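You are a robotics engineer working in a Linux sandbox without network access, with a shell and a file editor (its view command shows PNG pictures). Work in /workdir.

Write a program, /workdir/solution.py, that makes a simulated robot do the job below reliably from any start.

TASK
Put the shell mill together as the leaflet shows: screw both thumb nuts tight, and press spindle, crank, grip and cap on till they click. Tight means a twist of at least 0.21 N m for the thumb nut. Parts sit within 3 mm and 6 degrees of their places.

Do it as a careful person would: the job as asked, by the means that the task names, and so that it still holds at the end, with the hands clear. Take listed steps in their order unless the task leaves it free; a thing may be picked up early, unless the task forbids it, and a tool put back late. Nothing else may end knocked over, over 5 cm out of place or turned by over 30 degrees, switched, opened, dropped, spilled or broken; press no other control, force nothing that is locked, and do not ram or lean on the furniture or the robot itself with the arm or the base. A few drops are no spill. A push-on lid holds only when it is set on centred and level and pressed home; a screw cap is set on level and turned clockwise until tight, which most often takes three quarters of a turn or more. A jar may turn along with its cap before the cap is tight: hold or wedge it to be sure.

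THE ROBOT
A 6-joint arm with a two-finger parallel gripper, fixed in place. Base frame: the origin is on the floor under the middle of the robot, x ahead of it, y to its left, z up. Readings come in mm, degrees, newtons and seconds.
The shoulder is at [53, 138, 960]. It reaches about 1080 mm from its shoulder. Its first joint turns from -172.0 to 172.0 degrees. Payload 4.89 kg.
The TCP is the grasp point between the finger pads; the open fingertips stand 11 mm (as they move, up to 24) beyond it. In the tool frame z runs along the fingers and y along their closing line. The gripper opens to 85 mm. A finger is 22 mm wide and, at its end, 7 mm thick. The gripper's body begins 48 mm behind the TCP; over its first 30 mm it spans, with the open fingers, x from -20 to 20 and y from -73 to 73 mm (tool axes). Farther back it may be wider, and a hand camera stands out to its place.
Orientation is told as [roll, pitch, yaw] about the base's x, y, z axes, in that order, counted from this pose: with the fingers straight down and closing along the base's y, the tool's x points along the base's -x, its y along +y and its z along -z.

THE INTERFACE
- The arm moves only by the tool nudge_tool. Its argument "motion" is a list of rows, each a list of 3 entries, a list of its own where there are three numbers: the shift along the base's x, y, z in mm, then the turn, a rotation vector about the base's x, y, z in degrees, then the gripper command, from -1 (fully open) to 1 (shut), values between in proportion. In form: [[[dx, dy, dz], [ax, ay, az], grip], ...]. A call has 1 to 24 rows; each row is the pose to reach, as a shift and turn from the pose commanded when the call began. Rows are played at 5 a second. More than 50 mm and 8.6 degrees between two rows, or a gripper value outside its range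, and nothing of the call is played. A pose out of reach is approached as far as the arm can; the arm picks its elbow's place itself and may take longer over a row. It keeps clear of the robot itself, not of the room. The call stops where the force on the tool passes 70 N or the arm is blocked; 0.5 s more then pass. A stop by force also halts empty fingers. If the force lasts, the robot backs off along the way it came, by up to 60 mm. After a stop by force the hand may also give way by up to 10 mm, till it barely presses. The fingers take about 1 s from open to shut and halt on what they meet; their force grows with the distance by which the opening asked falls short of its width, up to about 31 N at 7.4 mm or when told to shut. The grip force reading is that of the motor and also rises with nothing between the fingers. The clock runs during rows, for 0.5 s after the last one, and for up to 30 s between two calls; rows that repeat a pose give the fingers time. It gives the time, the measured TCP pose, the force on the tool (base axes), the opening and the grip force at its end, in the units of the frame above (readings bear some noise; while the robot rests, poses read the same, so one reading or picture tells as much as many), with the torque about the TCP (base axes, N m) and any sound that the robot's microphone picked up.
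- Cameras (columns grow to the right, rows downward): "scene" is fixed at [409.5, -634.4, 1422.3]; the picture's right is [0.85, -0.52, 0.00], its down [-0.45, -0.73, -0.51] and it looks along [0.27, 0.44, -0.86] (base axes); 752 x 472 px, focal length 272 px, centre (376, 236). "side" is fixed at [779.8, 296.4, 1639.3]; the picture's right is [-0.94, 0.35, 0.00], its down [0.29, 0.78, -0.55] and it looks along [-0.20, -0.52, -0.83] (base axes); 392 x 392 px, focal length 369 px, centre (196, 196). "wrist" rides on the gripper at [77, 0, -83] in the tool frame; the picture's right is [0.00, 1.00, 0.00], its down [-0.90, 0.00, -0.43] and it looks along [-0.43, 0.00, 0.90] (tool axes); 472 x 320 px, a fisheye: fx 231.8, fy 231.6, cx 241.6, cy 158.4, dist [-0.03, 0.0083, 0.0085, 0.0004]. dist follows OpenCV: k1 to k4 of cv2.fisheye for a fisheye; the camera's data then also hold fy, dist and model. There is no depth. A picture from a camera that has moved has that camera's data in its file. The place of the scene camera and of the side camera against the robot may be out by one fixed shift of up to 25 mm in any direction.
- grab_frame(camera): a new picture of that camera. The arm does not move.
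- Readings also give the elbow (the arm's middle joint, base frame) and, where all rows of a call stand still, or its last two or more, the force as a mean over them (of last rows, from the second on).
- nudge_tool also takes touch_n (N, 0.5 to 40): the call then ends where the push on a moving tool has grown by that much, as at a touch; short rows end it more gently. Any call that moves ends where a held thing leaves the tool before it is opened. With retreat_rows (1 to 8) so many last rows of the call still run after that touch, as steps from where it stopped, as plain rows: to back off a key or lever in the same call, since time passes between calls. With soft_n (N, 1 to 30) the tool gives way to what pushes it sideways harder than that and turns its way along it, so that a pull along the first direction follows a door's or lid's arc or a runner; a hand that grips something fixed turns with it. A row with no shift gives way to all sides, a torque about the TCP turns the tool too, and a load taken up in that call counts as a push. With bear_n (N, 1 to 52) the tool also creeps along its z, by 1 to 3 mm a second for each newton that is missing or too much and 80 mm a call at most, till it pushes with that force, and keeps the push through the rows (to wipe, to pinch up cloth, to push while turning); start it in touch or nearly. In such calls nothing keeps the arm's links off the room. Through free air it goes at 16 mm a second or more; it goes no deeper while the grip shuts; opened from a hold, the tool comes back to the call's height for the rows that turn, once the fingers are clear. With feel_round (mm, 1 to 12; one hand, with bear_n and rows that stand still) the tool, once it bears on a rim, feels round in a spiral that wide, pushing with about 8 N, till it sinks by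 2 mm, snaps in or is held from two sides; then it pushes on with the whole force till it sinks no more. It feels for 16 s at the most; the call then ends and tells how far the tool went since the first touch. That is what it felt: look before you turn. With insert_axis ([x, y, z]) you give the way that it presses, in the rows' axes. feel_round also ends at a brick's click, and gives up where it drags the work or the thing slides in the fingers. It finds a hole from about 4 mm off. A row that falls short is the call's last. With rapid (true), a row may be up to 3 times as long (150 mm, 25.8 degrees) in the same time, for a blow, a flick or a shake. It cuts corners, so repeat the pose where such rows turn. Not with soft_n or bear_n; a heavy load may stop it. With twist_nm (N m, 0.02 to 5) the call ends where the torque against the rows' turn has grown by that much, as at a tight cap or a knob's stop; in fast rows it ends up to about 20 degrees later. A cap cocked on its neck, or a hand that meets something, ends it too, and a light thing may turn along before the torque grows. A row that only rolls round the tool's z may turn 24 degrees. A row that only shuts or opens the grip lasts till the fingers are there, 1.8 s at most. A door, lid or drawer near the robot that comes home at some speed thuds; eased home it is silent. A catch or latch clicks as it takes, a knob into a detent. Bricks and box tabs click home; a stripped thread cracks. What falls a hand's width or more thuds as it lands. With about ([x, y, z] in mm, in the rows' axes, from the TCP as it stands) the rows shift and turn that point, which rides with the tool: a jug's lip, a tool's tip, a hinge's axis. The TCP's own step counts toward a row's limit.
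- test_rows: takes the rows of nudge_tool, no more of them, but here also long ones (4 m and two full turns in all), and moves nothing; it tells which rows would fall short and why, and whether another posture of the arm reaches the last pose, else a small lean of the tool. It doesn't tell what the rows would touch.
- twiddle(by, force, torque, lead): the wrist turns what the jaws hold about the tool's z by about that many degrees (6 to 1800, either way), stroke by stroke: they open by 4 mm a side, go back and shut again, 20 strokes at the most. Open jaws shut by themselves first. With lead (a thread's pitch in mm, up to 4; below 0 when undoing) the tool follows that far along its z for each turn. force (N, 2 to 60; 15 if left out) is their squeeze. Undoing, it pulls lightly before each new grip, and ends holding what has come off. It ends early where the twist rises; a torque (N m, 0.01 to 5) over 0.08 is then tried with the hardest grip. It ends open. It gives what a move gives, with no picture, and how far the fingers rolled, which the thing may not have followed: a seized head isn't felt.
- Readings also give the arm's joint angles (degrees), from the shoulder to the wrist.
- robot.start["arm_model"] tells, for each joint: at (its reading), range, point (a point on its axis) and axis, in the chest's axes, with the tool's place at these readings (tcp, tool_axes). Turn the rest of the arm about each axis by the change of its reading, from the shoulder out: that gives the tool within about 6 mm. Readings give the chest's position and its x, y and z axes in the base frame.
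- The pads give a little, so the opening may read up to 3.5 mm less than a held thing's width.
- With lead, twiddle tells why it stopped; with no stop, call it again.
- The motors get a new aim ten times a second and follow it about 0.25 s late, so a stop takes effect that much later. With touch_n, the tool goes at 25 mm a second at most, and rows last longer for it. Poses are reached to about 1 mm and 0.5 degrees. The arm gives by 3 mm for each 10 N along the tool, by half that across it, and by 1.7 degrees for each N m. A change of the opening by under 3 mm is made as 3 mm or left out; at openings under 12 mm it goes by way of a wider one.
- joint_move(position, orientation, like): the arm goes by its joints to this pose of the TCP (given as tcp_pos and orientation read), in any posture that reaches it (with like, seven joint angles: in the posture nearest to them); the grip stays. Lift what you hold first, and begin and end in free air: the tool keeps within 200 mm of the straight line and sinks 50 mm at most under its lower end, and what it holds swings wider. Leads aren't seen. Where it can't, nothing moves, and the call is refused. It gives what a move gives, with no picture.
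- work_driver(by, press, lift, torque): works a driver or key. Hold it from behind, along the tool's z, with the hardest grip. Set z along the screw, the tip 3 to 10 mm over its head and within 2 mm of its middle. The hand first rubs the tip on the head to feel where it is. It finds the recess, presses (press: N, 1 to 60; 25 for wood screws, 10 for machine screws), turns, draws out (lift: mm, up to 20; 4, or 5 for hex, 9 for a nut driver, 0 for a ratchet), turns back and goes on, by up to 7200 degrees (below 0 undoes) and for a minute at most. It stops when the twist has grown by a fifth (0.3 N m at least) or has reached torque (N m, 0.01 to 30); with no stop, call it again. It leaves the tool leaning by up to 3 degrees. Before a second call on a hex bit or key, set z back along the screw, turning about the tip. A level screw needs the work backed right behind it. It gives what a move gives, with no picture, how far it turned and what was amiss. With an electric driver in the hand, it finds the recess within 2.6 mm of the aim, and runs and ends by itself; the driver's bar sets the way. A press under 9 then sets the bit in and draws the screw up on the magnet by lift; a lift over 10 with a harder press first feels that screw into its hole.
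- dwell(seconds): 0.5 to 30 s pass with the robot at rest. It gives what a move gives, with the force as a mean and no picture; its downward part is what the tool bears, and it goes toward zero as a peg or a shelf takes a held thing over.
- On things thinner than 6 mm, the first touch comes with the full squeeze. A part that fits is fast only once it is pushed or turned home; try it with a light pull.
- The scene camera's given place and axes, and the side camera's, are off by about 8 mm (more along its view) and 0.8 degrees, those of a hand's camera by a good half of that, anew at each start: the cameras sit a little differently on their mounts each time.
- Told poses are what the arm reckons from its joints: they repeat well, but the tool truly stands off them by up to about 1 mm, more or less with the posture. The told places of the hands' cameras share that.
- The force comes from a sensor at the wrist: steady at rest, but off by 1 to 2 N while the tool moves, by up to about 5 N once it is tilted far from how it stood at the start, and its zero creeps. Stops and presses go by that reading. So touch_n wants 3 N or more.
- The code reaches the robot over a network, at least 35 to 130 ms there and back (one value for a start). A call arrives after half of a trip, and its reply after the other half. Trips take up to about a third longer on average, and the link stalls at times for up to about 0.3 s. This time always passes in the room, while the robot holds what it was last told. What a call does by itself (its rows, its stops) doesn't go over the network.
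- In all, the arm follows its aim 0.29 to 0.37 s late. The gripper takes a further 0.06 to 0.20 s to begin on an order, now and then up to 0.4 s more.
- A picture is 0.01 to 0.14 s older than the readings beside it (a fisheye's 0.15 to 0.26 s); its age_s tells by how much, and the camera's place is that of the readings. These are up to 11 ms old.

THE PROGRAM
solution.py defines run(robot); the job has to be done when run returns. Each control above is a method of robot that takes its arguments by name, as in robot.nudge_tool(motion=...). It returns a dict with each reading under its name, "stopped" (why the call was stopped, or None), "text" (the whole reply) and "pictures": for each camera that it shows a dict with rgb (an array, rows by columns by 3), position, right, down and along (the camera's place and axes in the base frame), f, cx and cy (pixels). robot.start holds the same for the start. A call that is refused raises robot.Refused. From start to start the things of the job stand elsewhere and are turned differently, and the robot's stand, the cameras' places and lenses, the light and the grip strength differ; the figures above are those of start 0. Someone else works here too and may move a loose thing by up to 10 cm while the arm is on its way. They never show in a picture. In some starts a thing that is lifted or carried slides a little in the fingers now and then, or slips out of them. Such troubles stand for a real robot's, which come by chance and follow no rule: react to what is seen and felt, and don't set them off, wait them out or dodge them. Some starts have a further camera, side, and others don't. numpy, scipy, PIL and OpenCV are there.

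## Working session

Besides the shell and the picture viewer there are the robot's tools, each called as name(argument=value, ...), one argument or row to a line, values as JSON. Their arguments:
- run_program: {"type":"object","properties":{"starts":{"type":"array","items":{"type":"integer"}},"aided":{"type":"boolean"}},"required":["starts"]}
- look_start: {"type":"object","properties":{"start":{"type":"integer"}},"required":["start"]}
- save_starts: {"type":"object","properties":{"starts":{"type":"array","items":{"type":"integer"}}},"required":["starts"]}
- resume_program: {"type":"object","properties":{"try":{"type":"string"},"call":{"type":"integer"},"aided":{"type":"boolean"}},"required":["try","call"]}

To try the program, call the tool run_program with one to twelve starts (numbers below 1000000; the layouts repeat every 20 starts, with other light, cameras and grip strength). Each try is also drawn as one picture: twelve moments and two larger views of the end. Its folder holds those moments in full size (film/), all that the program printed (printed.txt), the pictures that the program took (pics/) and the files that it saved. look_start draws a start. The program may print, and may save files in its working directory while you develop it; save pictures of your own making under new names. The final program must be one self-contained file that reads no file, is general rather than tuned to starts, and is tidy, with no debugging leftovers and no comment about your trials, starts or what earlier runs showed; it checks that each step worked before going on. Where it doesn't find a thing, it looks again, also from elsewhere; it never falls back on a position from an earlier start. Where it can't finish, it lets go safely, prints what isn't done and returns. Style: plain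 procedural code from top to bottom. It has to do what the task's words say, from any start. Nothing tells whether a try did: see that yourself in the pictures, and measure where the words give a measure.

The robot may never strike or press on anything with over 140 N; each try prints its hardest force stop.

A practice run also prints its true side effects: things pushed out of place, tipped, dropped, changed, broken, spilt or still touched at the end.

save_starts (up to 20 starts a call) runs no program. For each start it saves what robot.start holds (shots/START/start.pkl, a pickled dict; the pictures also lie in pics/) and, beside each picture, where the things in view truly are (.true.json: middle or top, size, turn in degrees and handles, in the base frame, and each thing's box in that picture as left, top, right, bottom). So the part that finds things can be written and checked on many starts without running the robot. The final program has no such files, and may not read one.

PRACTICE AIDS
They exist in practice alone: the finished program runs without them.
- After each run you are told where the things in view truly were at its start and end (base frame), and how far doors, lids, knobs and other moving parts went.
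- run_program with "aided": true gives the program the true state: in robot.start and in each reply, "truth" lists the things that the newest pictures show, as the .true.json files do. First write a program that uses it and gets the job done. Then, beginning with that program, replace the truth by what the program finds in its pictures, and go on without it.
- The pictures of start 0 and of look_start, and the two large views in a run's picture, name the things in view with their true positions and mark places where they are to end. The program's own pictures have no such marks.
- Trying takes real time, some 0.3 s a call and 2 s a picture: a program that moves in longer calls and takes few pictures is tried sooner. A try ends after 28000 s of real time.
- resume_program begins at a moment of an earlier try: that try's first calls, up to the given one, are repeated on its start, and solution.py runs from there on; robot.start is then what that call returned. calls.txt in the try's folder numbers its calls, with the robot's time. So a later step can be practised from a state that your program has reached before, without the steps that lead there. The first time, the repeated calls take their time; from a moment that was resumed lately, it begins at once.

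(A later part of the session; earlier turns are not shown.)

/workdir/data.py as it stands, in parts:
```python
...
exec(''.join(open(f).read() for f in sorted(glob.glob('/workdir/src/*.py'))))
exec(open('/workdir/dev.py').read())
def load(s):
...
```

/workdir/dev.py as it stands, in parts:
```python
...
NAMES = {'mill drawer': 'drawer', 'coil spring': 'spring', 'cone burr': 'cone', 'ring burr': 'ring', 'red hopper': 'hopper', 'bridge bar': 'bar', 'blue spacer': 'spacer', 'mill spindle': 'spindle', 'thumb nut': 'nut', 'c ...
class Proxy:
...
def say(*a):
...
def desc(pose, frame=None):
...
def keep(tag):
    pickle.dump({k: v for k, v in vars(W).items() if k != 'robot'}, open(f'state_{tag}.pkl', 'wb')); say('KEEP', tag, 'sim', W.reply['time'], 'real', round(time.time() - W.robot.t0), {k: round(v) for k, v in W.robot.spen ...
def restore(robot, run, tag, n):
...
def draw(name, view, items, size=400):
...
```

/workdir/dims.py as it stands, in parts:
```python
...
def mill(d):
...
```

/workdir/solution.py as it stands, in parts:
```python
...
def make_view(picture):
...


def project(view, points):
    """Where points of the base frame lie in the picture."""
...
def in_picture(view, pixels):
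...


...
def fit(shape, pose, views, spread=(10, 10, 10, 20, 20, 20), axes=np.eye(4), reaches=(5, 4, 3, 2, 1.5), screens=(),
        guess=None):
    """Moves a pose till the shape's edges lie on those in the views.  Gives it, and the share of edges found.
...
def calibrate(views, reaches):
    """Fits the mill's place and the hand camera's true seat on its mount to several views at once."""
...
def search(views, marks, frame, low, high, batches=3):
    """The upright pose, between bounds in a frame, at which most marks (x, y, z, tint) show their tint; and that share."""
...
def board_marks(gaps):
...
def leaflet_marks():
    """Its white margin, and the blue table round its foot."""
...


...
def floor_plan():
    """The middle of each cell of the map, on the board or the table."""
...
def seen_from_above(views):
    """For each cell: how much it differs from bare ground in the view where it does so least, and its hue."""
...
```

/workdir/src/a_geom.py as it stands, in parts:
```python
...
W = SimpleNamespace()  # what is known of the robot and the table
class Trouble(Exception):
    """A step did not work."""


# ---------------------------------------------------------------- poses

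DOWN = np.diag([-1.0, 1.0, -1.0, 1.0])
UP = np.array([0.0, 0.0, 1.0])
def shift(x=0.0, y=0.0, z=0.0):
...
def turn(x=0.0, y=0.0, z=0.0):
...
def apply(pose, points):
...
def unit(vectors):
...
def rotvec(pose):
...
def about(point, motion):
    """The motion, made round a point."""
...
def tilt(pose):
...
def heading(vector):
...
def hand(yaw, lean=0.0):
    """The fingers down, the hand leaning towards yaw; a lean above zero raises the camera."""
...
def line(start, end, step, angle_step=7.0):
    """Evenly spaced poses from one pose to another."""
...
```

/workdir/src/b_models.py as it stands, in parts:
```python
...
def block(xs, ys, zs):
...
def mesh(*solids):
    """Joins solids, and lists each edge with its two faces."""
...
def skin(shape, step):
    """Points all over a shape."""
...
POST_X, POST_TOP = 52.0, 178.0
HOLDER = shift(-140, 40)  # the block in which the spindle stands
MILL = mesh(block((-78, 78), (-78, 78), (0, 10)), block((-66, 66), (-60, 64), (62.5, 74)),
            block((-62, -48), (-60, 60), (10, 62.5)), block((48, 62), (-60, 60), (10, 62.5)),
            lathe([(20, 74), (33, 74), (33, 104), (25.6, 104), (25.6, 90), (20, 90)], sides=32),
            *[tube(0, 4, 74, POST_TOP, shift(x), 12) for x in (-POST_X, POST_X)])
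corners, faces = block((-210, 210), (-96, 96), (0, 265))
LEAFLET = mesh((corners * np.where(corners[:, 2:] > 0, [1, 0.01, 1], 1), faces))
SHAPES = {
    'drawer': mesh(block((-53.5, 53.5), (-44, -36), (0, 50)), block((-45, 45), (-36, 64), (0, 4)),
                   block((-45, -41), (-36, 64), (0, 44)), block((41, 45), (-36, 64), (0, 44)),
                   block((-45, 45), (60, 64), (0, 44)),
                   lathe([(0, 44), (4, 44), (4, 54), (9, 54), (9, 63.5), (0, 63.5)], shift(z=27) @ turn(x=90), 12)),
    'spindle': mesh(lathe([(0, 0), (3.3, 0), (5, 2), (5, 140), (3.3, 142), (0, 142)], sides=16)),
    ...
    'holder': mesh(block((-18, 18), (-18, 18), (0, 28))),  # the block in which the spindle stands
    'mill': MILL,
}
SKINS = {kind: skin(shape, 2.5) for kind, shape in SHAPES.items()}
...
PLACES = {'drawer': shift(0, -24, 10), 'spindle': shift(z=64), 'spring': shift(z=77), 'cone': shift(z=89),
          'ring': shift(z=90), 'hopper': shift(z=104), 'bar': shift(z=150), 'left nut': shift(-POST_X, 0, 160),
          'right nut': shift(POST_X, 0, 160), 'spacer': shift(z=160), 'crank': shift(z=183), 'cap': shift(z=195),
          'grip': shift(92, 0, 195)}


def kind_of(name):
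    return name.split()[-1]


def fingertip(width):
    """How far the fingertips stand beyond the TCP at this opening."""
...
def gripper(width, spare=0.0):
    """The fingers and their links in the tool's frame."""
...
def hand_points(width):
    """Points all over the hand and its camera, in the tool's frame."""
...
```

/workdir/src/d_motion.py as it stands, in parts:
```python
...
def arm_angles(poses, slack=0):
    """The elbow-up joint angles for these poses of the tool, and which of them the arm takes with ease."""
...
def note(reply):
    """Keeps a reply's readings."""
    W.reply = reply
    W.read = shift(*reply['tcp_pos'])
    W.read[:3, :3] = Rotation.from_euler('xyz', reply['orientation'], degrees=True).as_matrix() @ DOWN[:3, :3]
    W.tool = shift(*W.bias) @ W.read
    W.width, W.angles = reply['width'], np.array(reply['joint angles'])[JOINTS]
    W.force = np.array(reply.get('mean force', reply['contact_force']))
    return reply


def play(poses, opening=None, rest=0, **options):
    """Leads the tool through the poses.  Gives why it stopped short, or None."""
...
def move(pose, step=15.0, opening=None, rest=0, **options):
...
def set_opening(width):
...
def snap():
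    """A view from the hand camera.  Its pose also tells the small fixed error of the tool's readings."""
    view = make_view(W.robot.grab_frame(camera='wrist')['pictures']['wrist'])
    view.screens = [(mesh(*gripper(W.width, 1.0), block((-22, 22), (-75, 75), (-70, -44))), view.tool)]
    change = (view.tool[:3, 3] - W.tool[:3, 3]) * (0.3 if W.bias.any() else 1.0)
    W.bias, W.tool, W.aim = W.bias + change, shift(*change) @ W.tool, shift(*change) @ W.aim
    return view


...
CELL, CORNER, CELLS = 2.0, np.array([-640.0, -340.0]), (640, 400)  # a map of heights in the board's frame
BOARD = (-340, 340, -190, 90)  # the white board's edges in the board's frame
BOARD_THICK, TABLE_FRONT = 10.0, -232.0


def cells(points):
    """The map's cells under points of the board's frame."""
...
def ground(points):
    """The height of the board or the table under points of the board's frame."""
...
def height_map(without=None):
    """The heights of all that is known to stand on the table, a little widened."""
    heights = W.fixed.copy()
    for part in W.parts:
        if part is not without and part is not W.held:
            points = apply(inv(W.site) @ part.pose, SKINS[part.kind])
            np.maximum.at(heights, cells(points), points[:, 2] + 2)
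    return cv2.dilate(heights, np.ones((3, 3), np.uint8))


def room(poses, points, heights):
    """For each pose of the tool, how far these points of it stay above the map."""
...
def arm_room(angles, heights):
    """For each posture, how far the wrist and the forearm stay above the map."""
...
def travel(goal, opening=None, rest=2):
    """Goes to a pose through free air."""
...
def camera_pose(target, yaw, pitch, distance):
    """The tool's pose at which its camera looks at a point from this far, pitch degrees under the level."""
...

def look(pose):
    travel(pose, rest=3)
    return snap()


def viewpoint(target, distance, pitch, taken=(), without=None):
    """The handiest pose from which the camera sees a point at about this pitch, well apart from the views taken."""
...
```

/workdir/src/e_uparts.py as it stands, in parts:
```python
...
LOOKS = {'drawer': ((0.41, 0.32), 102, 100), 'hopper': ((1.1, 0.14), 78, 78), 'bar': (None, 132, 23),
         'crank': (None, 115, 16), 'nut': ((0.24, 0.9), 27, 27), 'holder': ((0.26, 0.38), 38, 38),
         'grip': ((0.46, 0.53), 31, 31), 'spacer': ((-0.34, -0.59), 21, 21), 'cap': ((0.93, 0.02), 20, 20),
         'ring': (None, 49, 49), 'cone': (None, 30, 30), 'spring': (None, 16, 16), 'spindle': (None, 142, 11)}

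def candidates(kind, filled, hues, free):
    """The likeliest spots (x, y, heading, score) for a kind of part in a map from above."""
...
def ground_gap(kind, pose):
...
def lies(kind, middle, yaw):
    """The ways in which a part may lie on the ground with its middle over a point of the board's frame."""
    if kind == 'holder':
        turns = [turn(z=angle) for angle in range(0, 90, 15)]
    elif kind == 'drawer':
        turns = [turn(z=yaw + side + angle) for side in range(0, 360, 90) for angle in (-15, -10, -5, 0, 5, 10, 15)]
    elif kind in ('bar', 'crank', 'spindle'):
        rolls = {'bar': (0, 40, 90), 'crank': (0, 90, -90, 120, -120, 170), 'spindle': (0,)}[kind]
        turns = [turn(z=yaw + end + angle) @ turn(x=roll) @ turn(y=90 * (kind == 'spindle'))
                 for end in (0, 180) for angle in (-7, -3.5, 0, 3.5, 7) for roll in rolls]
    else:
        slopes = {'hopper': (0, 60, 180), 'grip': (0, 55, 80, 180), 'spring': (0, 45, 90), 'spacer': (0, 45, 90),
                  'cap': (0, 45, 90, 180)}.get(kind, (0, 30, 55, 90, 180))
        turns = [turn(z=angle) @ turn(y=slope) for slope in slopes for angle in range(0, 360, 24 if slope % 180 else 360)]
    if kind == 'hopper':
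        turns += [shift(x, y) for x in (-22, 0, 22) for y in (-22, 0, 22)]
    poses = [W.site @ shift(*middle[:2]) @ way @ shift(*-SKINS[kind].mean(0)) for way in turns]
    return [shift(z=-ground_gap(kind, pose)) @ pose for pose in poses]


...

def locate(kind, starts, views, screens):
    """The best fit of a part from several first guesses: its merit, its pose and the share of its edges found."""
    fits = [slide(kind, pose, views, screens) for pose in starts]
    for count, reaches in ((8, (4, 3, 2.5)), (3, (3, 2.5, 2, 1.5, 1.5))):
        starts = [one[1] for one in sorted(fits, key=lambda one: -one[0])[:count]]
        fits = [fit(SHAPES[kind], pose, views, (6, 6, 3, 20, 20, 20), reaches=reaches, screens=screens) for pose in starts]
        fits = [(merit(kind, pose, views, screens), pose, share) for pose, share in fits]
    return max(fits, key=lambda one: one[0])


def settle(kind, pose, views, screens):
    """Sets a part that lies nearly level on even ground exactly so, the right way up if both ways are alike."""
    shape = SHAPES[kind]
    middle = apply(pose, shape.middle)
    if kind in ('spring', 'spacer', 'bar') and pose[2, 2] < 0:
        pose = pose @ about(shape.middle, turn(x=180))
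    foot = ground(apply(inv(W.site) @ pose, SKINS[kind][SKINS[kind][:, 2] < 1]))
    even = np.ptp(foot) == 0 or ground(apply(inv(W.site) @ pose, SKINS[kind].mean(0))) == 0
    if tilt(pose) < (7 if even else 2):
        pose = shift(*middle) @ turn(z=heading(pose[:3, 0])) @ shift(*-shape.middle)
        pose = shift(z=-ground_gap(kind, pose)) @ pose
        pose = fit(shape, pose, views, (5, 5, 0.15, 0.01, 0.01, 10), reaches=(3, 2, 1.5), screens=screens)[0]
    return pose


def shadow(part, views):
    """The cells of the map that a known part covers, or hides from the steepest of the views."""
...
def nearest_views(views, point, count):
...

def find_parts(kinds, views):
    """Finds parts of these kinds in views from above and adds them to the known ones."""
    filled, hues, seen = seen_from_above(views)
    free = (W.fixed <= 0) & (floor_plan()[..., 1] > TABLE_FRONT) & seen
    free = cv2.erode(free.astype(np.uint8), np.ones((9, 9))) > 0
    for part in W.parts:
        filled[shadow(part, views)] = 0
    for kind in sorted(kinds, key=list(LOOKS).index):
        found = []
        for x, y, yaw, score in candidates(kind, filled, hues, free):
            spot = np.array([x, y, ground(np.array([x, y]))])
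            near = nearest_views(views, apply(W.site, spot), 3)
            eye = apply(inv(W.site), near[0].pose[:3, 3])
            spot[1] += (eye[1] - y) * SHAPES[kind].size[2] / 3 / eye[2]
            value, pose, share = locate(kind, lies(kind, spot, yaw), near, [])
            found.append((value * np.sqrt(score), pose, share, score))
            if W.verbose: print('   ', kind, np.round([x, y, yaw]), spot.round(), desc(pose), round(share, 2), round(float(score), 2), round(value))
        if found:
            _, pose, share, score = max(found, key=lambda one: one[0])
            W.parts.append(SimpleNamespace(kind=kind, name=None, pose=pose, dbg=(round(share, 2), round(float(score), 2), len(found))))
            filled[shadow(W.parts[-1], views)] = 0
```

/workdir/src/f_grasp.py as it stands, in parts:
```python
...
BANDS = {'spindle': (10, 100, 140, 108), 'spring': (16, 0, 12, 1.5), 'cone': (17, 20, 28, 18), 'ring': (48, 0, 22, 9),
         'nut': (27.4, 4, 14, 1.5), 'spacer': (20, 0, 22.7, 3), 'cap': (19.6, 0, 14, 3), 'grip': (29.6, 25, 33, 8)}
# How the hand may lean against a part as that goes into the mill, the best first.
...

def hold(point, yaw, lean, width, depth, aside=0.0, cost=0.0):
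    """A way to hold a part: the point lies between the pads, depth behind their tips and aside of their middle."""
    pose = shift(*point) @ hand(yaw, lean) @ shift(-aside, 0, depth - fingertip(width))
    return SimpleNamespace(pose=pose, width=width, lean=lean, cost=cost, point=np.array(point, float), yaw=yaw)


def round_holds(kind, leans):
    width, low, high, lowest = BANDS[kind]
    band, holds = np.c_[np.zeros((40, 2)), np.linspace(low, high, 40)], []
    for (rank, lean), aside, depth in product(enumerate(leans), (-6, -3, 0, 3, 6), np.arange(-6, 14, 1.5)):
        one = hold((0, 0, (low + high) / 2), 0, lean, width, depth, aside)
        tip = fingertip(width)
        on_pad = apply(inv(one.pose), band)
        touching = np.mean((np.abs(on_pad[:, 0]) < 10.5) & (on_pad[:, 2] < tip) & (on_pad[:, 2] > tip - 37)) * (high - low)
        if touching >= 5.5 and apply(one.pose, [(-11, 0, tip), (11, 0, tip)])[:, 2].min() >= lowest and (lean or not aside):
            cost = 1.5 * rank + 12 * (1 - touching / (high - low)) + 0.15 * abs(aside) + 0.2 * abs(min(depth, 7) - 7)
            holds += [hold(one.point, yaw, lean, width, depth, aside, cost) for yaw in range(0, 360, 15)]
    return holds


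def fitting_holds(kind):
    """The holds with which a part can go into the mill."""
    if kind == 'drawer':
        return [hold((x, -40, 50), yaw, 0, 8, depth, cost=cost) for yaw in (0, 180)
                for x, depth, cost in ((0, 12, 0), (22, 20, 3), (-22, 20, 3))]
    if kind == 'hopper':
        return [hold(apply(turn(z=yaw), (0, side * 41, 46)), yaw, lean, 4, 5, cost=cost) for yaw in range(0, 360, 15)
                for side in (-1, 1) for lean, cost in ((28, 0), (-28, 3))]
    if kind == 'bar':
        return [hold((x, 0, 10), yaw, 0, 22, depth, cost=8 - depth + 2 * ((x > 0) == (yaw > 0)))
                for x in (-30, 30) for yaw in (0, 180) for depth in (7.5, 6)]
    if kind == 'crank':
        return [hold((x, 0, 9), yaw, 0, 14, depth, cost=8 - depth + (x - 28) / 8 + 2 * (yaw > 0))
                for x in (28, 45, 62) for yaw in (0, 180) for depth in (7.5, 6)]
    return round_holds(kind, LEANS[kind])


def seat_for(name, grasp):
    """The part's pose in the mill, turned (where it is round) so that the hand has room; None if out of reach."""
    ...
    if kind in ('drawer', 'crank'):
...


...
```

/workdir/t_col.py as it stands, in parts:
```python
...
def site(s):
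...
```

```bash
cd /workdir; python3 - <<'E'
import re
s=open('src/e_uparts.py').read()
s=s.replace("""    if kind == 'hopper':
        turns += [shift(x, y) for x in (-22, 0, 22) for y in (-22, 0, 22)]
""","""        turns += [shift(x, y) for x, y in product(max(11, LOOKS[kind][1] / 3.5) * np.array([-1, 0, 1]), repeat=2) if x or y]
""")
a=s.index("def find_parts")
s=s[:a]+'''def new_part(kind, pose, name=None):
    """Adds a part to the known ones.  It has a name once it is where it belongs."""
    W.parts.append(SimpleNamespace(kind=kind, pose=pose, name=name, seat=None))
    return W.parts[-1]


def find_part(kind, views, filled, hues, free):
    """The likeliest pose of a part of this kind on the table, or None."""
    best, best_pose = 0.0, None
    for x, y, yaw, score in candidates(kind, filled, hues, free):
        spot = np.array([x, y, ground(np.array([x, y]))])
        near = nearest_views(views, apply(W.site, spot), 3)
        eye = apply(inv(W.site), near[0].pose[:3, 3])
        spot[1] += (eye[1] - y) * SHAPES[kind].size[2] / 3 / eye[2]
        value, pose, share = locate(kind, lies(kind, spot, yaw), near)
        misled = sum(other == kind and norm(point - apply(pose, SHAPES[kind].middle)) < 20 for other, point in W.misses)
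        value *= np.sqrt(score) * 0.5 ** misled
        if value > best:
            best, best_pose = value, pose
    say('found', kind, best_pose is not None and desc(best_pose), round(best))
    return best_pose


def spindle_in_holder(views):
    """The spindle's pose if it stands in its holder, or None."""
    for holder in [part for part in W.parts if part.kind == 'holder']:
        near = nearest_views(views, holder.pose[:3, 3], 3)
        pose, share = fit(SHAPES['spindle'], holder.pose, near, (2, 2, 0.01, 1, 1, 0.01), screens=screens_for('spindle'))
        if share > 0.4:
            return pose
    return None


def screens_for(kind):
    return [(SHAPES[part.kind], part.pose) for part in W.parts if kind == 'spindle' and part.kind == 'holder']


def find_parts(kinds, views):
    """Finds parts of these kinds in views from above, and maps whatever else is on the table."""
    filled, hues, seen = seen_from_above(views)
    table = (W.fixed <= 0) & (floor_plan()[..., 1] > TABLE_FRONT)
    free = cv2.erode((table & seen).astype(np.uint8), np.ones((9, 9))) > 0
    for part in W.parts:
        filled[shadow(part, views)] = 0
    for kind in sorted(kinds, key=list(LOOKS).index):
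        pose = spindle_in_holder(views) if kind == 'spindle' else None
        pose = find_part(kind, views, filled, hues, free) if pose is None else pose
        if pose is not None:
            pose = settle(kind, pose, nearest_views(views, pose[:3, 3], 3))
            filled[shadow(new_part(kind, pose, 'holder' if kind == 'holder' else None), views)] = 0
    other = cv2.morphologyEx(((filled > 0.5) & table).astype(np.uint8), cv2.MORPH_OPEN, np.ones((17, 17)))
    other = cv2.dilate(other, np.ones((31, 31))) & (filled > 0.5) & table
    W.clutter = np.where(cv2.dilate(other, np.ones((5, 5))), 70, -BOARD_THICK).astype(np.float32)
'''
s=s.replace("def locate(kind, starts, views, screens):","def locate(kind, starts, views, screens=()):")
s=s.replace("def settle(kind, pose, views, screens):","def settle(kind, pose, views):").replace("reaches=(3, 2, 1.5), screens=screens)[0]\n    return pose","reaches=(3, 2, 1.5), screens=screens_for(kind))[0]\n    return pose")
s=s.replace("    if tilt(pose) < (7 if even else 2):","    if tilt(pose) < (7 if even else 2) and kind != 'spindle':")
s=s.replace("reaches=(3, 2, 1.5), screens=screens_for(kind))[0]\n    return pose","reaches=(3, 2, 1.5))[0]\n    return pose")
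s=s.replace("'holder': ((0.26, 0.38), 38, 38),","'holder': ((0.26, 0.38), 38, 38), 'spindle': (None, 142, 11),").replace(", 'spring': (None, 16, 16), 'spindle': (None, 142, 11)}",", 'spring': (None, 16, 16)}")
open('src/e_uparts.py','w').write(s)

s=open('src/d_motion.py').read()
s=s.replace("    heights = W.fixed.copy()\n","    heights = np.maximum(W.fixed, W.clutter)\n")
s=s.replace("""    view.screens = [(mesh(*gripper(W.width, 1.0), block((-22, 22), (-75, 75), (-70, -44))), view.tool)]
""","""    view.hand = [*gripper(W.width, 1.0), block((-22, 22), (-75, 75), (-70, -44))]
    view.screens = [(mesh(*view.hand), view.tool)]
""")
s=s.replace("""    W.force = np.array(reply.get('mean force', reply['contact_force']))
""","""    W.force = np.array(reply.get('mean force', reply['contact_force']))
    W.clicks += any(line.startswith('heard') and 'snap' in line for line in reply['text'].splitlines())
""")
s=s.replace("""def look(pose):
    travel(pose, rest=3)""","""def look(pose, opening=None):
    travel(pose, opening, rest=3)""")
open('src/d_motion.py','w').write(s)
s=open('src/b_models.py').read()
s=s.replace("""'crank': shift(z=183), 'cap': shift(z=195),
          'grip': shift(92, 0, 195)}""","""'crank': shift(z=183),
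          'grip': shift(92, 0, 195), 'cap': shift(z=195)}""").replace("HOLDER = shift(-140, 40)  # the block in which the spindle stands\n","")
s=s.replace("    'mill': MILL,\n","    'mill': MILL,\n").replace("LEAFLET = mesh(","LEAFLET = mesh(")
open('src/b_models.py','w').write(s)

s=open('src/f_grasp.py').read()
s=s.replace("'nut': (27.4, 4, 14, 1.5), 'spacer': (20, 0, 22.7, 3)","'nut': (27.4, 4.5, 14.3, 1.5), 'spacer': (20, 0, 23, 3)")
a=s.index("LEANS = "); b=s.index("def hold(")
s=s[:a]+'''ANY_LEAN = (0, 20, -20, 35, -35, 48, -48)
LEANS = {'spindle': (0, 45, -45), 'spring': (33, 45, -33, -45), 'cone': (33, 45, -33, -45), 'ring': (33, 45, -33),
         'nut': ANY_LEAN, 'spacer': ANY_LEAN, 'cap': ANY_LEAN, 'grip': ANY_LEAN}


'''+s[b:]
s=s.replace('''def round_holds(kind, leans):
    width, low, high, lowest = BANDS[kind]
''','''def round_holds(kind, leans, lowest):
    width, low, high, _ = BANDS[kind]
''').replace("        if touching >= 5.5 and apply(one.pose, [(-11, 0, tip), (11, 0, tip)])[:, 2].min() >= lowest and (lean or not aside):",
"        clear = abs(lean) > 55 or apply(one.pose, [(-11, 0, tip), (11, 0, tip)])[:, 2].min() >= lowest\n        if touching >= 5.5 and clear and (lean or not aside):")
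s=s.replace("    return round_holds(kind, LEANS[kind])\n",'''    return round_holds(kind, LEANS[kind], BANDS[kind][3])


def moving_holds(part):
    """The holds with which a part can be moved or turned towards upright."""
    if part.kind in ('drawer', 'hopper'):
        return fitting_holds(part.kind)
    if part.kind in BANDS:
        leans = [0] + [side * lean for lean in (20, 35, 48, 65, 80, 95, 115, 135) for side in (1, -1)]
        return round_holds(part.kind, leans, 1.5)
    places, wide, thick = ((0, -25, 25), 22, 10) if part.kind == 'bar' else ((46, 32, 60), 14, 9)
    across = unit(np.cross(UP, part.pose[:3, 0]))
    width, holds = wide * abs(across @ part.pose[:3, 1]) + thick * abs(across @ part.pose[:3, 2]), []
    for (rank, x), end, depth in product(enumerate(places), (0, 180), (7, 5.5, 4, 2.5)):
        point = np.array([x, 0, thick / 2])
        grasp = hold(apply(part.pose, point), heading(part.pose[:3, 0]) + end, 0, width, depth, cost=2 * rank + 7 - depth)
        grasp.pose, grasp.point = inv(part.pose) @ grasp.pose, point
        holds.append(grasp)
    return holds


def hand_fits(poses, widths, heights, least):
    """At which poses the fingers stay at least so far above the map, and the hand and the arm are clear and in reach."""
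    pads = np.vstack([skin(mesh(*gripper(width)[::3]), 3.5) for width in widths])
    whole = hand_points(max(widths))
    fits = room(poses, pads, heights) > least
    if fits.any():
        fits[fits] = room(poses[fits], whole[whole[:, 2] < 2], heights) > 4
    if fits.any():
        angles, easy = arm_angles(poses[fits])
        fits[fits] = easy & (arm_room(angles, heights) > 8)
    return fits


def awkwardness(poses):
    """How far from its handiest posture the arm is at these poses and on the way to them."""
    angles, (farthest, within) = arm_angles(poses)[0], arm_angles(shift(z=40) @ poses @ shift(z=-45))
    return np.abs(angles[:, 5]) / 60 + np.abs(angles[:, 4] - 90) / 40 + np.clip(55 - farthest[:, 2], 0, None) / 6 + 1e3 * ~within
''')
a=s.index("def seat_for")
s=s[:a]+'''def seat_for(name, grasp, heights):
    """The part's place in the mill's frame, turned (where it is round) so that the hand has room; or None."""
    kind = kind_of(name)
    if kind in ('drawer', 'crank', 'bar'):
        turns = [0, 180] if kind == 'bar' else [0]
    else:
        yaws = {'left nut': (0, 180, 90, 270), 'right nut': (180, 0, 90, 270), 'hopper': (0, 180),
                'spring': (90, 270), 'cone': (90, 270), 'ring': (90, 270)}.get(name, (90, 120, 60, 270))
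        turns = [yaw - grasp.yaw for yaw in yaws]
    seats = np.array([PLACES[name] @ turn(z=angle) for angle in turns])
    if kind == 'drawer':
        fits = arm_angles(W.mill @ seats @ grasp.pose)[1]
    else:
        entry, stop, _ = ENTRIES[kind]
        fits = hand_fits(W.mill @ shift(z=max(stop, 0)) @ seats @ grasp.pose, [grasp.width, grasp.width + 10], heights, -1.5)
        fits &= arm_angles(W.mill @ shift(z=entry + 30) @ seats @ grasp.pose)[1]
    return seats[np.argmax(fits)] if fits.any() else None


def rank_holds(part, holds):
    """The holds that can be taken where the part lies, the best first, each with the opening to come in with."""
    heights = height_map(without=part)
    wide = cv2.dilate(heights, np.ones((7, 7), np.uint8))
    poses = part.pose @ np.array([grasp.pose for grasp in holds])
    costs = np.array([grasp.cost for grasp in holds], float)
    width, found = holds[0].width, []
    for spare, extra in ((16, 0), (8, 6)):
        opening = min(width + spare, 85)
        pads = np.vstack([skin(mesh(*gripper(w)[::3]), 3.5) for w in (width, opening)])
        good = np.flatnonzero(poses[:, 2, 2] < -0.5)
        if len(good):
            good = good[(room(poses[good], pads, heights) > 0.9) & (room(poses[good] @ shift(z=-12), pads, heights) > 2)]
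        good = good[np.argsort(costs[good])][:600]
        if len(good):
            good = good[hand_fits(poses[good], (width, opening), heights, 0.9)]
        if len(good):
            tight = np.clip(-room(poses[good], pads, wide), 0, 12) / 2
            tight += np.clip(20 - room(poses[good], hand_points(opening), wide), 0, 30) / 6
            total = costs[good] + extra + tight + awkwardness(poses[good])
            found += [(cost, holds[i], opening) for cost, i in zip(total, good) if cost < 1e3]
    return [(grasp, opening) for _, grasp, opening in sorted(found, key=lambda item: item[0])]


'''
open('src/f_grasp.py','w').write(s)
E
cat > src/g_look.py <<'E'
# ---------------------------------------------------------------- looking round

def find_board():
    """Finds the board, the mill on it and the leaflet behind it."""
    views = [make_view(picture) for picture in W.robot.start['pictures'].values()]
    W.fixed = W.clutter = np.full(CELLS, 300, np.float32)
    for attempt in range(3):
        W.site, _ = search(views, board_marks([25]), np.eye(4), (100, -800, 600, -200), (900, 800, 900, 20), 30 + 40 * attempt)
        near = [look(camera_pose(apply(W.site, (x + 50 * attempt, y, 0)), 90, pitch, 440 / np.sin(np.radians(pitch))))
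                for x, y, pitch in ((-90, -60, 75), (60, 160, 48))]
        W.site, _ = search(near, board_marks([7, 18]), W.site, (-40, -40, -40, -5), (40, 40, 40, 5))
        W.site, board_share = fit(BOARD_SHAPE, W.site, near, (20, 20, 20, 0.01, 0.01, 3), reaches=(4, 3, 2, 1.5))
        W.mill, mill_share = fit(MILL, W.site, near, (20, 20, 5, 0.01, 0.01, 5))
        say('board', W.site[:3, 3], heading(W.site[:3, 0]), board_share, mill_share)
        if board_share > 0.35 and mill_share > 0.35:
            break
        views += near
    else:
        raise Trouble('the board with the mill was not found')
    bare = apply(W.site, list(product(range(-300, 301, 20), range(-170, -90, 20), [0])))
    colours = [view.image[tuple(project(view, bare)[in_picture(view, project(view, bare))].astype(int).T[::-1])] for view in near]
    W.white = np.log(np.median(np.vstack(colours), 0) + 6)
    leaflet, _ = search(near, leaflet_marks(), W.site, (-250, 170, -BOARD_THICK, -30), (250, 450, -BOARD_THICK, 30), 8)
    W.leaflet, _ = fit(LEAFLET, leaflet, near, (15, 15, 0.01, 0.01, 0.01, 5), reaches=(8, 6, 4, 3, 2))
    map_fixtures()
    W.clutter = np.full(CELLS, 150, np.float32)
    new_part('mill', W.mill, 'mill').seat = np.eye(4)
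    return near


def map_fixtures():
    plan, (half, deep, high) = floor_plan(), LEAFLET.size / [2, 2, 1]
    x, y, _ = np.abs(np.moveaxis(apply(inv(W.leaflet) @ W.site, plan), 2, 0))
    tent = np.where(x < half + 10, high * (1 - np.maximum(y - 10, 0) / deep), 0) - BOARD_THICK
    W.fixed = np.maximum(plan[..., 2], tent).astype(np.float32)


def measure_mill(overviews):
    """Looks at the mill from six sides, to learn its place and how the hand camera sits."""
    sides = ((180, 70), (150, 45), (90, 40), (30, 45), (0, 70), (90, 90))
    views = [look(camera_pose(apply(W.mill, (0, 0, 100)), yaw, pitch, 235)) for yaw, pitch in sides]
    share = calibrate(views, (12, 10, 8, 6, 4, 3, 2, 1.5, 1.5))
    say('cal', share, desc(W.mill), W.mount[:3, 3], rotvec(W.mount), W.bias)
    if share < 0.45:
        raise Trouble('the mill could not be measured')
    for view in overviews:
        view.pose = view.told @ W.mount
    board = shift(z=W.mill[2, 3] - W.site[2, 3]) @ W.site
    W.site, _ = fit(BOARD_SHAPE, board, overviews, (5, 5, 0.01, 0.01, 0.01, 1), reaches=(3, 2, 1.5))
    say('site', desc(W.mill))
    place_mill(W.mill)
    map_fixtures()


def place_mill(pose):
    W.mill = pose
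    for part in W.parts:
        if part.seat is not None:
            part.pose = pose @ part.seat


def built(but=None):
    """The shapes and poses of the mill and of what is on it."""
    return [(SHAPES[part.kind], part.pose) for part in W.parts if part.seat is not None and part.name != but]


def follow_mill(views):
    """Corrects the mill's place from views of it; gives the share of its edges found."""
    screens = built(but='mill') + ([(SHAPES[W.held.kind], views[0].tool @ W.in_hand)] if W.held else [])
    pose, share = fit(MILL, W.mill, views, (3, 3, 0.01, 0.01, 0.01, 2), screens=screens)
    say('mill', desc(pose), round(share, 2))
    if share > 0.4:
        place_mill(pose)
    return share


def survey():
    """Passes over the whole table and finds all the parts that are not on the mill yet."""
    W.surveys += 1
    way, y = (1, -50) if W.surveys % 2 else (-1, -30 - 45 * (W.surveys // 2 % 2))
    views = []
    for x in range(-480, 301, 130):
        pose = W.site @ shift(way * (x + 77), y, 227) @ hand(90 - 90 * way)
        wide = cv2.dilate(height_map(), np.ones((9, 9), np.uint8))
        views.append(look(shift(z=max(0, 15 - room([pose], hand_points(85), wide)[0])) @ pose, 85))
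    near = nearest_views(views, W.mill[:3, 3], 3)
    if follow_mill(near) < 0.4:
        starts = [W.mill @ shift(x, y) @ turn(z=yaw) for x, y in product(range(-112, 113, 28), repeat=2) for yaw in (-8, 0, 8)]
        place_mill(settle('mill', locate('mill', starts, near)[1], near))
    W.parts = [part for part in W.parts if part.name]
    done = [part.name for part in W.parts]
    find_parts([kind_of(name) for name in ['holder', *PLACES] if name not in done], views)


def examine(part):
    """Looks at a part from two sides, or more if need be, and fits its pose."""
    kind, shape, views = part.kind, SHAPES[part.kind], []
    standing = kind == 'spindle' and tilt(part.pose) < 20
    for pitch in (55, 55, 65, 45) if standing else (88, 50, 62, 75):
        views.append(look(viewpoint(apply(part.pose, shape.middle), 150 + 0.6 * max(shape.size), pitch, views, part)))
        if len(views) < 2:
            continue
        if standing:
            pose, _ = fit(shape, part.pose, views, (2, 2, 0.01, 1, 1, 0.01), screens=screens_for(kind))
        else:
            pose = part.pose
            for _ in range(2):
                before = inv(W.site) @ pose
                yaw = heading(before[:3, 2 if kind == 'spindle' else 0])
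                pose = locate(kind, [pose] + lies(kind, apply(before, SKINS[kind].mean(0)), yaw), views[-3:])[1]
                if norm(apply(inv(W.site) @ pose - before, SKINS[kind].mean(0))) < 3:
                    break
            pose = settle(kind, pose, views[-3:])
        shares = [shown(kind, pose, view, screens_for(kind)) for view in views]
        say('examine', kind, desc(pose), np.round(shares, 2), 'gap', round(ground_gap(kind, pose), 1), miss(kind, pose), draw_all(kind, views, pose))
        if min(shares[-2:]) > 0.4 and np.mean(shares[-3:]) > 0.6 - 0.05 * len(views) and abs(ground_gap(kind, pose)) < 4:
            part.pose = pose
            return
        if max(shares[-2:]) < 0.3 or shares[-1] < 0.12:
            break
    W.misses.append((kind, apply(part.pose, shape.middle)))
    raise Lost(f'the {kind} is not where it was seen')


def shown(kind, pose, view, screens=()):
    """The share of a part's edges that a view shows at this pose."""
    return fit(SHAPES[kind], pose, [view], (0.1, 0.1, 0.1, 0.1, 0.1, 0.1), reaches=(2,), screens=screens)[1]


E
cat > src/h_handle.py <<'E'
# ---------------------------------------------------------------- taking and setting down

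LARGE = ('drawer', 'hopper', 'bar', 'crank')  # one view tells well how these sit in the hand


def seen_in_hand(view):
    """The held part's pose in the tool's frame as one view shows it, and the share of its edges found."""
    reaches = (12, 9, 6, 4, 3, 2, 1.5) if W.held.kind in LARGE else (6, 4, 3, 2, 1.5, 1.5)
    pose, share = fit(SHAPES[W.held.kind], view.tool @ W.in_hand, [view], (3, 1, 2, 2, 4, 1), view.tool, reaches, built())
    say('in hand', W.held.kind, *in_hand_report(view, pose, share))
    return inv(view.tool) @ pose, share


def take(part, grasp, opening):
    """Grips a part and lifts it."""
    kind, goal = part.kind, part.pose @ grasp.pose
    say('take', kind, grasp.point, grasp.yaw, grasp.lean, 'hand tilt', round(180 - tilt(goal)), opening, round(grasp.cost, 1))
    view = look(goal @ shift(z=-45), opening)
    pose, share = fit(SHAPES[kind], part.pose, [view], (2, 2, 0.2, 0.5, 0.5, 2), screens=screens_for(kind))
    say('still there', round(share, 2), (pose - part.pose)[:3, 3])
    if share < 0.35 or norm(apply(pose - part.pose, grasp.point)) > 3:
        raise Trouble(f'the {kind} has moved')
    move(goal @ shift(z=-8), 5, touch_n=8) or move(goal, 3, rest=1, touch_n=6)
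    blocked = norm((W.tool - goal)[:3, 3]) > 2.5
    if not blocked:
        set_opening(0)
    if blocked or not max(grasp.width - 7, 1.5) < W.width < grasp.width + 5:
        let_go(opening)
        raise Trouble(f'the {kind} could not be gripped')
    view = snap()
    W.held, W.grasp, W.in_hand = part, grasp, inv(view.tool) @ part.pose
    W.in_hand = shift(y=-apply(W.in_hand, grasp.point)[1]) @ W.in_hand
    W.first_seen = seen_in_hand(view)
    if move(shift(z=40) @ W.aim, 6, rest=1):
        raise Trouble(f'the {kind} did not come up')


def follow_held(view):
    """Corrects how the held part sits in the hand; gives up the hold if that has changed much."""
    (first, first_share), (now, share) = W.first_seen, seen_in_hand(view)
    middle = SHAPES[W.held.kind].middle
    slid, swung = norm(apply(now - first, middle)), norm(rotvec(now @ inv(first)))
    say('slid', round(slid, 1), round(swung, 1), round(first_share, 2), round(share, 2))
    if share < 0.55 * first_share:
        raise Trouble(f'the {W.held.kind} has slid in the fingers')
    if W.held.kind in LARGE:
        W.in_hand = now
    elif W.held.kind != 'spindle' and (slid > 1.6 or swung > 4):
        W.in_hand = now @ inv(first) @ W.in_hand
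    W.first_seen = now, share


def tool_for(pose):
    """Where the tool is when the held part is at this pose."""
    return pose @ inv(W.in_hand)


def let_go(opening, back=30):
    if W.held:
        W.held.pose, W.held = W.tool @ W.in_hand, None
    set_opening(opening)
    move(W.aim @ shift(z=-back), 6)


def in_drawer_lane(points):
    """Which points of the base frame lie in the way along which the drawer goes in."""
    x, y, z = np.moveaxis(apply(inv(W.mill), points), -1, 0)
    return (np.abs(x) < 62) & (y > -208) & (y < -70) & (z > 8)


def free_spots():
    """A map of the distance to the nearest thing or edge, and the roomiest spots on the board."""
    plan = floor_plan()
    lane = cv2.dilate(in_drawer_lane(apply(shift(z=20) @ W.site, plan)).astype(np.uint8), np.ones((15, 15))) > 0
    lane &= not any(part.name == 'drawer' for part in W.parts)
    heights = height_map()
    near_tall = cv2.dilate((heights > 60).astype(np.uint8), np.ones((31, 31))) > 0
    space = CELL * cv2.distanceTransform(((heights == 0) & (plan[..., 2] == 0) & ~lane & ~near_tall).astype(np.uint8), cv2.DIST_L2, 3)
    spots = plan[::8, ::8].reshape(-1, 3)
    worth = np.minimum(space[cells(spots)], 60) - 0.04 * norm(spots - apply(inv(W.site), W.tool[:3, 3]), axis=1)
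    return space, spots[np.argsort(-np.where(space[cells(spots)] > 12, worth, -1e3))[:50]]


def set_down():
    """Stands the held part on a free spot of the board, as near to upright as the hand has room for."""
    part, points = W.held, SKINS[W.held.kind]
    widths, (space, spots), heights = (W.width, W.width + 7), free_spots(), height_map()
    ways = [np.eye(4)] + [hand(0, lean) @ turn(x=roll) @ W.in_hand for lean in range(-50, 51, 10) for roll in range(-50, 51, 5)]
    fingers = np.vstack([hand_points(width) for width in widths])
    for way in sorted(ways, key=tilt):
        x, y, _ = apply(way, points.mean(0))
        way = shift(-x, -y, -apply(way, points)[:, 2].min()) @ way
        if np.any(apply(tool_for(way), fingers)[:, 2] < np.where(fingers[:, 2] < 2, 5, 0.5)):
            continue
        local = np.array([shift(*spot) @ turn(z=yaw) @ way for spot in spots for yaw in range(0, 360, 30)])
        spare = space[cells(points[::7] @ np.swapaxes(local[:, :3, :3], 1, 2) + local[:, None, :3, 3])].min(1)
        tools = tool_for(W.site @ local)
        good = np.flatnonzero(spare > 6)
        good = good[hand_fits(tools[good], widths, heights, 0.3)] if len(good) else good
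        if len(good):
            costs = awkwardness(tools[good]) - np.minimum(spare[good], 40) / 4
            costs += np.abs(arm_angles(tools[good])[0] - W.angles).max(1) / 40
            if costs.min() < 100:
                goal = tools[good[costs.argmin()]]
                break
    else:
        raise Trouble(f'there is no room to put the {part.kind} down')
    say('set down', part.kind, desc(goal @ W.in_hand), 'hand tilt', round(180 - tilt(goal)))
    travel(shift(z=25) @ goal)
    move(shift(z=6) @ goal, 4, touch_n=4) or move(shift(z=-8) @ goal, 1.5, touch_n=3.5)
    let_go(widths[1], 35)
    if tilt(part.pose) < 55:
        level = turn(z=heading(part.pose[:3, 0])) @ shift(*-points.mean(0))
        part.pose = shift(*apply(part.pose, points.mean(0))) @ level
        part.pose = shift(z=-ground_gap(part.kind, part.pose)) @ part.pose


def move_aside(part):
    """Takes a part from where it lies and stands it on a free spot."""
    holds = rank_holds(part, moving_holds(part))
    if not holds:
        raise Trouble(f'the fingers have no room at the {part.kind}')
    take(part, *holds[0])
    set_down()


def fetch(name):
    """Finds the part for a step and takes it in a hold with which it can go on; gives its seat in the mill's frame."""
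    kind = kind_of(name)
    loose = [part for part in W.parts if part.kind == kind and not part.name]
    if not loose:
        raise Lost(f'the {kind} was not found')
    part = min(loose, key=lambda one: tilt(one.pose))
    spindle = next((one for one in W.parts if one.name == 'spindle' and kind != 'nut'), None)
    for _ in range(4):
        examine(part)
        heights = height_map(without=spindle)
        for grasp, opening in rank_holds(part, fitting_holds(kind))[:200]:
            seat = seat_for(name, grasp, heights)
            if seat is not None:
                take(part, grasp, opening)
                return seat
        move_aside(part)
    raise Trouble(f'the {kind} could not be turned the right way up')


E
cat > src/i_build.py <<'E'
# ---------------------------------------------------------------- putting the parts on

def height_over(seat):
    """How far the held part is above its seat."""
    return (inv(W.mill @ seat) @ W.tool @ W.in_hand)[2, 3]


def hover(pose):
    """Carries the held part to a pose in the mill's frame, and looks how the part sits and where the mill stands."""
    view = look(tool_for(W.mill @ pose))
    follow_held(view)
    if follow_mill([view]) < 0.3:
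        raise Lost('the mill is not where it was')


def sink(seat, height, step, at_rest):
    """Lowers the held part to a height over its seat, giving way to side forces; tells whether it got there."""
    while True:
        before = height_over(seat)
        way = height - (inv(W.mill @ seat) @ W.aim @ W.in_hand)[2, 3]
        stopped = move(shift(z=way) @ W.aim, step, touch_n=5, rest=2)
        push = (W.force - at_rest) * [1, 1, 0]
        say('sink', bool(stopped), round(height_over(seat), 1), (W.force - at_rest) @ W.mill[:3, :3])
        if norm(push) > 1.5:
            move(shift(*0.15 * push + 0.3 * unit(push)) @ W.aim, rest=1)
        if not stopped or before - height_over(seat) < 1:
            return not stopped
        step = min(step, 1.5)


def probe(seat, at_rest):
    """Feels for the way on, a little to each side of where the held part has stuck; tells whether it found one."""
    stuck, start = height_over(seat), W.aim
    if W.held.kind == 'bar' and stuck < ENTRIES['bar'][0] - 10:
        tries = [about(W.mill[:3, 3], turn(z=angle)) for angle in (1.2, -1.2, 2.4, -2.4)]
    else:
        rings = [(1.5, 60), (3.0, 45)] if stuck > ENTRIES[W.held.kind][0] - 10 else [(1.0, 90)]
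        tries = [shift(*apply(turn(z=heading(W.mill[:3, 1]) + angle), (radius, 0, 0)))
                 for radius, spacing in rings for angle in range(0, 360, spacing)]
    for aside in tries:
        say('probe', aside[:3, 3])
        play([shift(z=stuck + 2.5 - height_over(seat)) @ W.aim, shift(z=2.5) @ aside @ start], rest=1)
        move(shift(z=-4) @ aside @ start, 1.5, touch_n=5, rest=1)
        if height_over(seat) < stuck - 2:
            return True
    return False


def thread_on(seat):
    """Leads the held part down to its seat."""
    kind = W.held.kind
    entry, stop, highest = ENTRIES[kind]
    hover(shift(z=entry + 14) @ seat)
    move(tool_for(W.mill @ shift(z=entry + 3) @ seat), 3, rest=3, touch_n=6)
    at_rest, probes = W.force, 0
    stages = [(max(entry - 9, stop), 1.5)] + [(stop + 9, 4)] * (entry > stop + 20) + [(stop, 1.5)]
    for height, step in stages:
        while height_over(seat) > height + 0.8 and not sink(seat, height, step, at_rest):
            if height_over(seat) < highest:
                return
            probes += 1
            if probes > 3 or not probe(seat, at_rest):
                move(shift(z=entry + 14 - height_over(seat)) @ W.aim, 4, touch_n=12)
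                raise Trouble(f'the {kind} does not go on')


def slide_in_drawer(seat):
    """Leads the held drawer most of the way in and rests it there."""
    hover(shift(0, -112, 14) @ seat)
    for y, z, step in ((-112, 3.5, 3), (-22, 3, 4)):
        if move(tool_for(W.mill @ shift(0, y, z) @ seat), step, rest=1, touch_n=6):
            move(tool_for(W.mill @ shift(0, -112, 3.5) @ seat), 4, touch_n=12)
            raise Trouble('the drawer does not go in')
    move(tool_for(W.mill @ shift(0, -22, -1) @ seat), 1.5, touch_n=3)


def shut_drawer():
    """Pushes the drawer home by its knob."""
    home = W.mill @ shift(0, -98.5, 28 + fingertip(0)) @ hand(90)
    along = W.mill[:3, 1]
    travel(shift(*-36 * along) @ home, 0)
    for _ in range(3):
        move(shift(*-6 * along) @ home, 3, touch_n=6) if (home - W.tool)[:3, 3] @ along > 9 else None
        move(shift(*3 * along) @ home, 1.2, touch_n=4)
        short = (home - W.tool)[:3, 3] @ along
        say('drawer short', round(short, 1))
        if short < 1.5:
            break
    move(shift(*-20 * along) @ W.aim, 6)
    if short > 2.5:
        raise Trouble('the drawer is not home')


def bear_down(forces, clicks):
    """Presses down, harder each time, till there is a click; tells whether there was one."""
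    for force in forces:
        if W.clicks == clicks:
            play([W.aim] * 4, bear_n=force, insert_axis=[0, 0, -1])
    return W.clicks > clicks


def press(name, clicks):
    """Presses a part on with the fingertips; they stand to both sides of the spindle where that sticks out."""
    top, opening = (12, 14) if name == 'crank' else (SHAPES[name].size[2], 0)
    for _ in range(2):
        if W.clicks > clicks:
            return
        goal = W.mill @ PLACES[name] @ shift(z=top + fingertip(opening)) @ hand(90)
        view = look(shift(z=22) @ goal, opening)
        follow_mill([view])
        goal = W.mill @ PLACES[name] @ shift(z=top + fingertip(opening)) @ hand(90)
        move(shift(z=6) @ goal, 4, touch_n=5) or move(shift(z=-3) @ goal, 1.5, touch_n=5)
        if (W.tool - goal)[2, 3] < 6:
            bear_down((18, 24, 30, 36, 42), clicks)
        say('pressed', name, (W.tool - goal)[2, 3], W.clicks - clicks)
        move(shift(z=25) @ W.aim, 6)
    if W.clicks == clicks:
        raise Trouble(f'the {name} did not click')


def tighten(name, height):
    """Screws down the nut that rests this high over its seat, and tries that it holds the twist."""
    for _ in range(3):
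        grasp = hold((0, 0, 9.4), 0 if name == 'left nut' else 180, 0, BANDS['nut'][0], 7)
        goal = W.mill @ PLACES[name] @ shift(z=height) @ grasp.pose
        follow_mill([look(shift(z=30) @ goal, grasp.width + 12)])
        move(W.mill @ PLACES[name] @ shift(z=height) @ grasp.pose, 4, rest=1, touch_n=6)
        for _ in range(5):
            reply = note(W.robot.twiddle(by=1800, force=25, torque=TIGHT + 0.05, lead=1.25))
            W.aim, W.opening = W.tool, W.width
            if reply['stopped']:
                break
        height = (inv(W.mill @ PLACES[name]) @ W.tool @ inv(grasp.pose))[2, 3]
        set_opening(0)
        slack = np.array(W.reply['torque'])
        stopped = play([W.aim @ turn(z=angle) for angle in np.arange(0.5, 12, 0.5)], twist_nm=TIGHT + 0.02)
        say('tight', name, round(height, 1), W.width, stopped, slack, W.reply['torque'])
        gripped = abs(W.width - grasp.width) < 4
        let_go(grasp.width + 12)
        if gripped and stopped and height < 3.5:
            return
        height = max(height, 0)
    raise Trouble(f'the {name} is not tight')


def put_on(name):
    """Fetches a part and sets it on the mill; gives how high over its seat it rests."""
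    if name == 'drawer':
        for part in list(W.parts):
            if not part.name and part.kind != name and in_drawer_lane(apply(part.pose, SKINS[part.kind])).any():
                examine(part)
                move_aside(part)
    seat = fetch(name)
    part, clicks = W.held, W.clicks
    if name == 'drawer':
        slide_in_drawer(seat)
    else:
        thread_on(seat)
    if name == 'spindle' and not bear_down([22] + [30] * 8, clicks):
        move(shift(z=30) @ W.aim, 4)
        raise Trouble('the spindle did not click')
    height = height_over(seat)
    say('on', name, round(height, 1))
    let_go(W.grasp.width + (6 if name == 'drawer' else 10), 45 if name == 'drawer' else 25)
    part.name, part.seat = name, seat
    place_mill(W.mill)
    return height


def in_place(name):
    """Looks whether a part sits in its place."""
    part = next(part for part in W.parts if part.name == name)
    shape, views = SHAPES[part.kind], []
    for pitch in (60, 75):
        views.append(look(viewpoint(apply(part.pose, shape.middle), 200, pitch, views, part)))
        follow_mill(views)
        pose, share = fit(shape, part.pose, views, (2, 2, 2, 3, 3, 3), screens=built(but=name))
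        off, askew = norm(apply(pose - part.pose, shape.middle)), tilt(pose)
        say('check', name, round(share, 2), round(off, 1), round(askew, 1), miss(part.kind, part.pose), draw_all('check_' + part.kind, views, pose))
        if share > 0.3 and off < 3 and askew < 6:
            return True
    return False


def recover(trouble):
    """Frees the hand after a step that went wrong, and looks round again if something is lost."""
    say('TROUBLE', repr(trouble))
    if W.held:
        set_opening(0)
        if W.width > 1.5:
            set_down()
        else:
            W.held, trouble = None, Lost('it fell')
    if isinstance(trouble, Lost):
        survey()


def do_step(name):
    for tries_left in range(7, -1, -1):
        clicks = W.clicks
        try:
            height = put_on(name)
            break
        except Trouble as trouble:
            if not tries_left:
                raise
            recover(trouble)
    if name == 'drawer':
        shut_drawer()
    elif kind_of(name) == 'nut':
        tighten(name, height)
    elif name in ('crank', 'grip', 'cap'):
        press(name, clicks)
    if not in_place(name):
        say('NOT IN PLACE', name)
    say('DONE', name, keep(name.replace(' ', '_')))


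def begin(robot):
    W.robot, W.arm, W.chest = robot, robot.start['arm_model'], shift(*robot.start['chest position'])
    W.bias, W.mount, W.opening, W.clicks, W.surveys = np.zeros(3), np.eye(4), 85.0, 0, 0
    W.parts, W.misses, W.held = [], [], None
    note(robot.start)
    W.aim = W.tool


def build(steps):
    for name in steps:
        do_step(name)
    travel(W.site @ shift(0, -120, 330) @ hand(90), 85)
E
python3 - <<'E'
s=open('/workdir/src/a_geom.py').read()
s=s.replace('''    """A step did not work."""
''','''    """A step did not work."""


class Lost(Trouble):
    """A thing is not where it was thought to be."""
''')
open('/workdir/src/a_geom.py','w').write(s)
s=open('/workdir/src/b_models.py').read()
s=s.replace('''

def kind_of(name):''','''
# Heights over a part's seat: where it first meets the mill, down to which it is led, and under which it counts as on.
ENTRIES = {'spindle': (13, -1, 7), 'spring': (129, 28, 40), 'cone': (117, 0, 8), 'ring': (116, 6.5, 9),
           'hopper': (102, -2, 4), 'bar': (56, -2, 4), 'nut': (18, 5, 12.5), 'spacer': (46, -2, 5), 'crank': (23, -1, 6),
           'grip': (18, -1, 6), 'cap': (11, -1, 6)}
TIGHT = 0.21  # N m


def kind_of(name):''')
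open('/workdir/src/b_models.py','w').write(s)
s=open('/workdir/src/d_motion.py').read()
s=s.replace("BOARD_THICK, TABLE_FRONT = 10.0, -232.0\n","BOARD_THICK, TABLE_FRONT = 10.0, -232.0\nBOARD_SHAPE = mesh(block(BOARD[:2], BOARD[2:], (-BOARD_THICK, 0)))\n")
open('/workdir/src/d_motion.py','w').write(s)
s=open('/workdir/dev.py').read()
s+='''
def miss(kind, pose):
    ts = [t for t in getattr(W.robot, 'truth', []) if NAMES.get(t['name']) == kind]
    if not ts: return ''
    m = apply(pose, SHAPES[kind].middle); t = min(ts, key=lambda t: norm(m - t['centre']))
    return f"TRUTH-off {np.round((t['centre'] - m) @ W.site[:3, :3], 1)} tilt {t['tilt']}"
def draw_all(name, views, pose):
    shape = SHAPES[name.split('_')[-1]]
    cv2.imwrite(f'd{W.robot.n:03d}_{name}.jpg', np.hstack([draw(None, v, [(shape, pose)], 220) for v in views[-2:]])); return ''
def in_hand_report(view, pose, share):
    k = W.held.kind; now = inv(view.tool) @ pose; draw_all('hand_' + k, [view], pose)
    return np.round(apply(now - W.in_hand, SHAPES[k].middle), 1), np.round(rotvec(now @ inv(W.in_hand)), 1), round(share, 2), miss(k, view.tool @ W.in_hand)
'''
s=s.replace("{k: round(v) for k, v in W.robot.spent.items()})","{k: round(v) for k, v in W.robot.spent.items()}, 'cpu', round(time.process_time())); return ''")
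open('/workdir/dev.py','w').write(s)
E
cat > main_dev.py <<'E'
def run(robot):
    begin(Proxy(robot))
    try:
        measure_mill(find_board())
        survey(); keep('survey')
        build(PLACES)
        print('ALL DONE')
    except Exception as e:
        say('FAILED', traceback.format_exc()); print('FAILED', repr(e), [p.name for p in W.parts if p.name][-1:])
E
./build.sh main_dev.py; python3 -c "
import pickle; st=pickle.load(open('/workdir/shots/0/start.pkl','rb')); print(st.keys())"; python3 -m pyflakes solution.py 2>&1 | head
```

```text
dict_keys(['stopped', 'text', 'time', 'tcp_pos', 'orientation', 'contact_force', 'torque', 'width', 'grasp_force', 'joint angles', 'elbow', 'chest position', 'chest axes', 'pictures', 'arm_model'])
python3.13: No module named pyflakes
```

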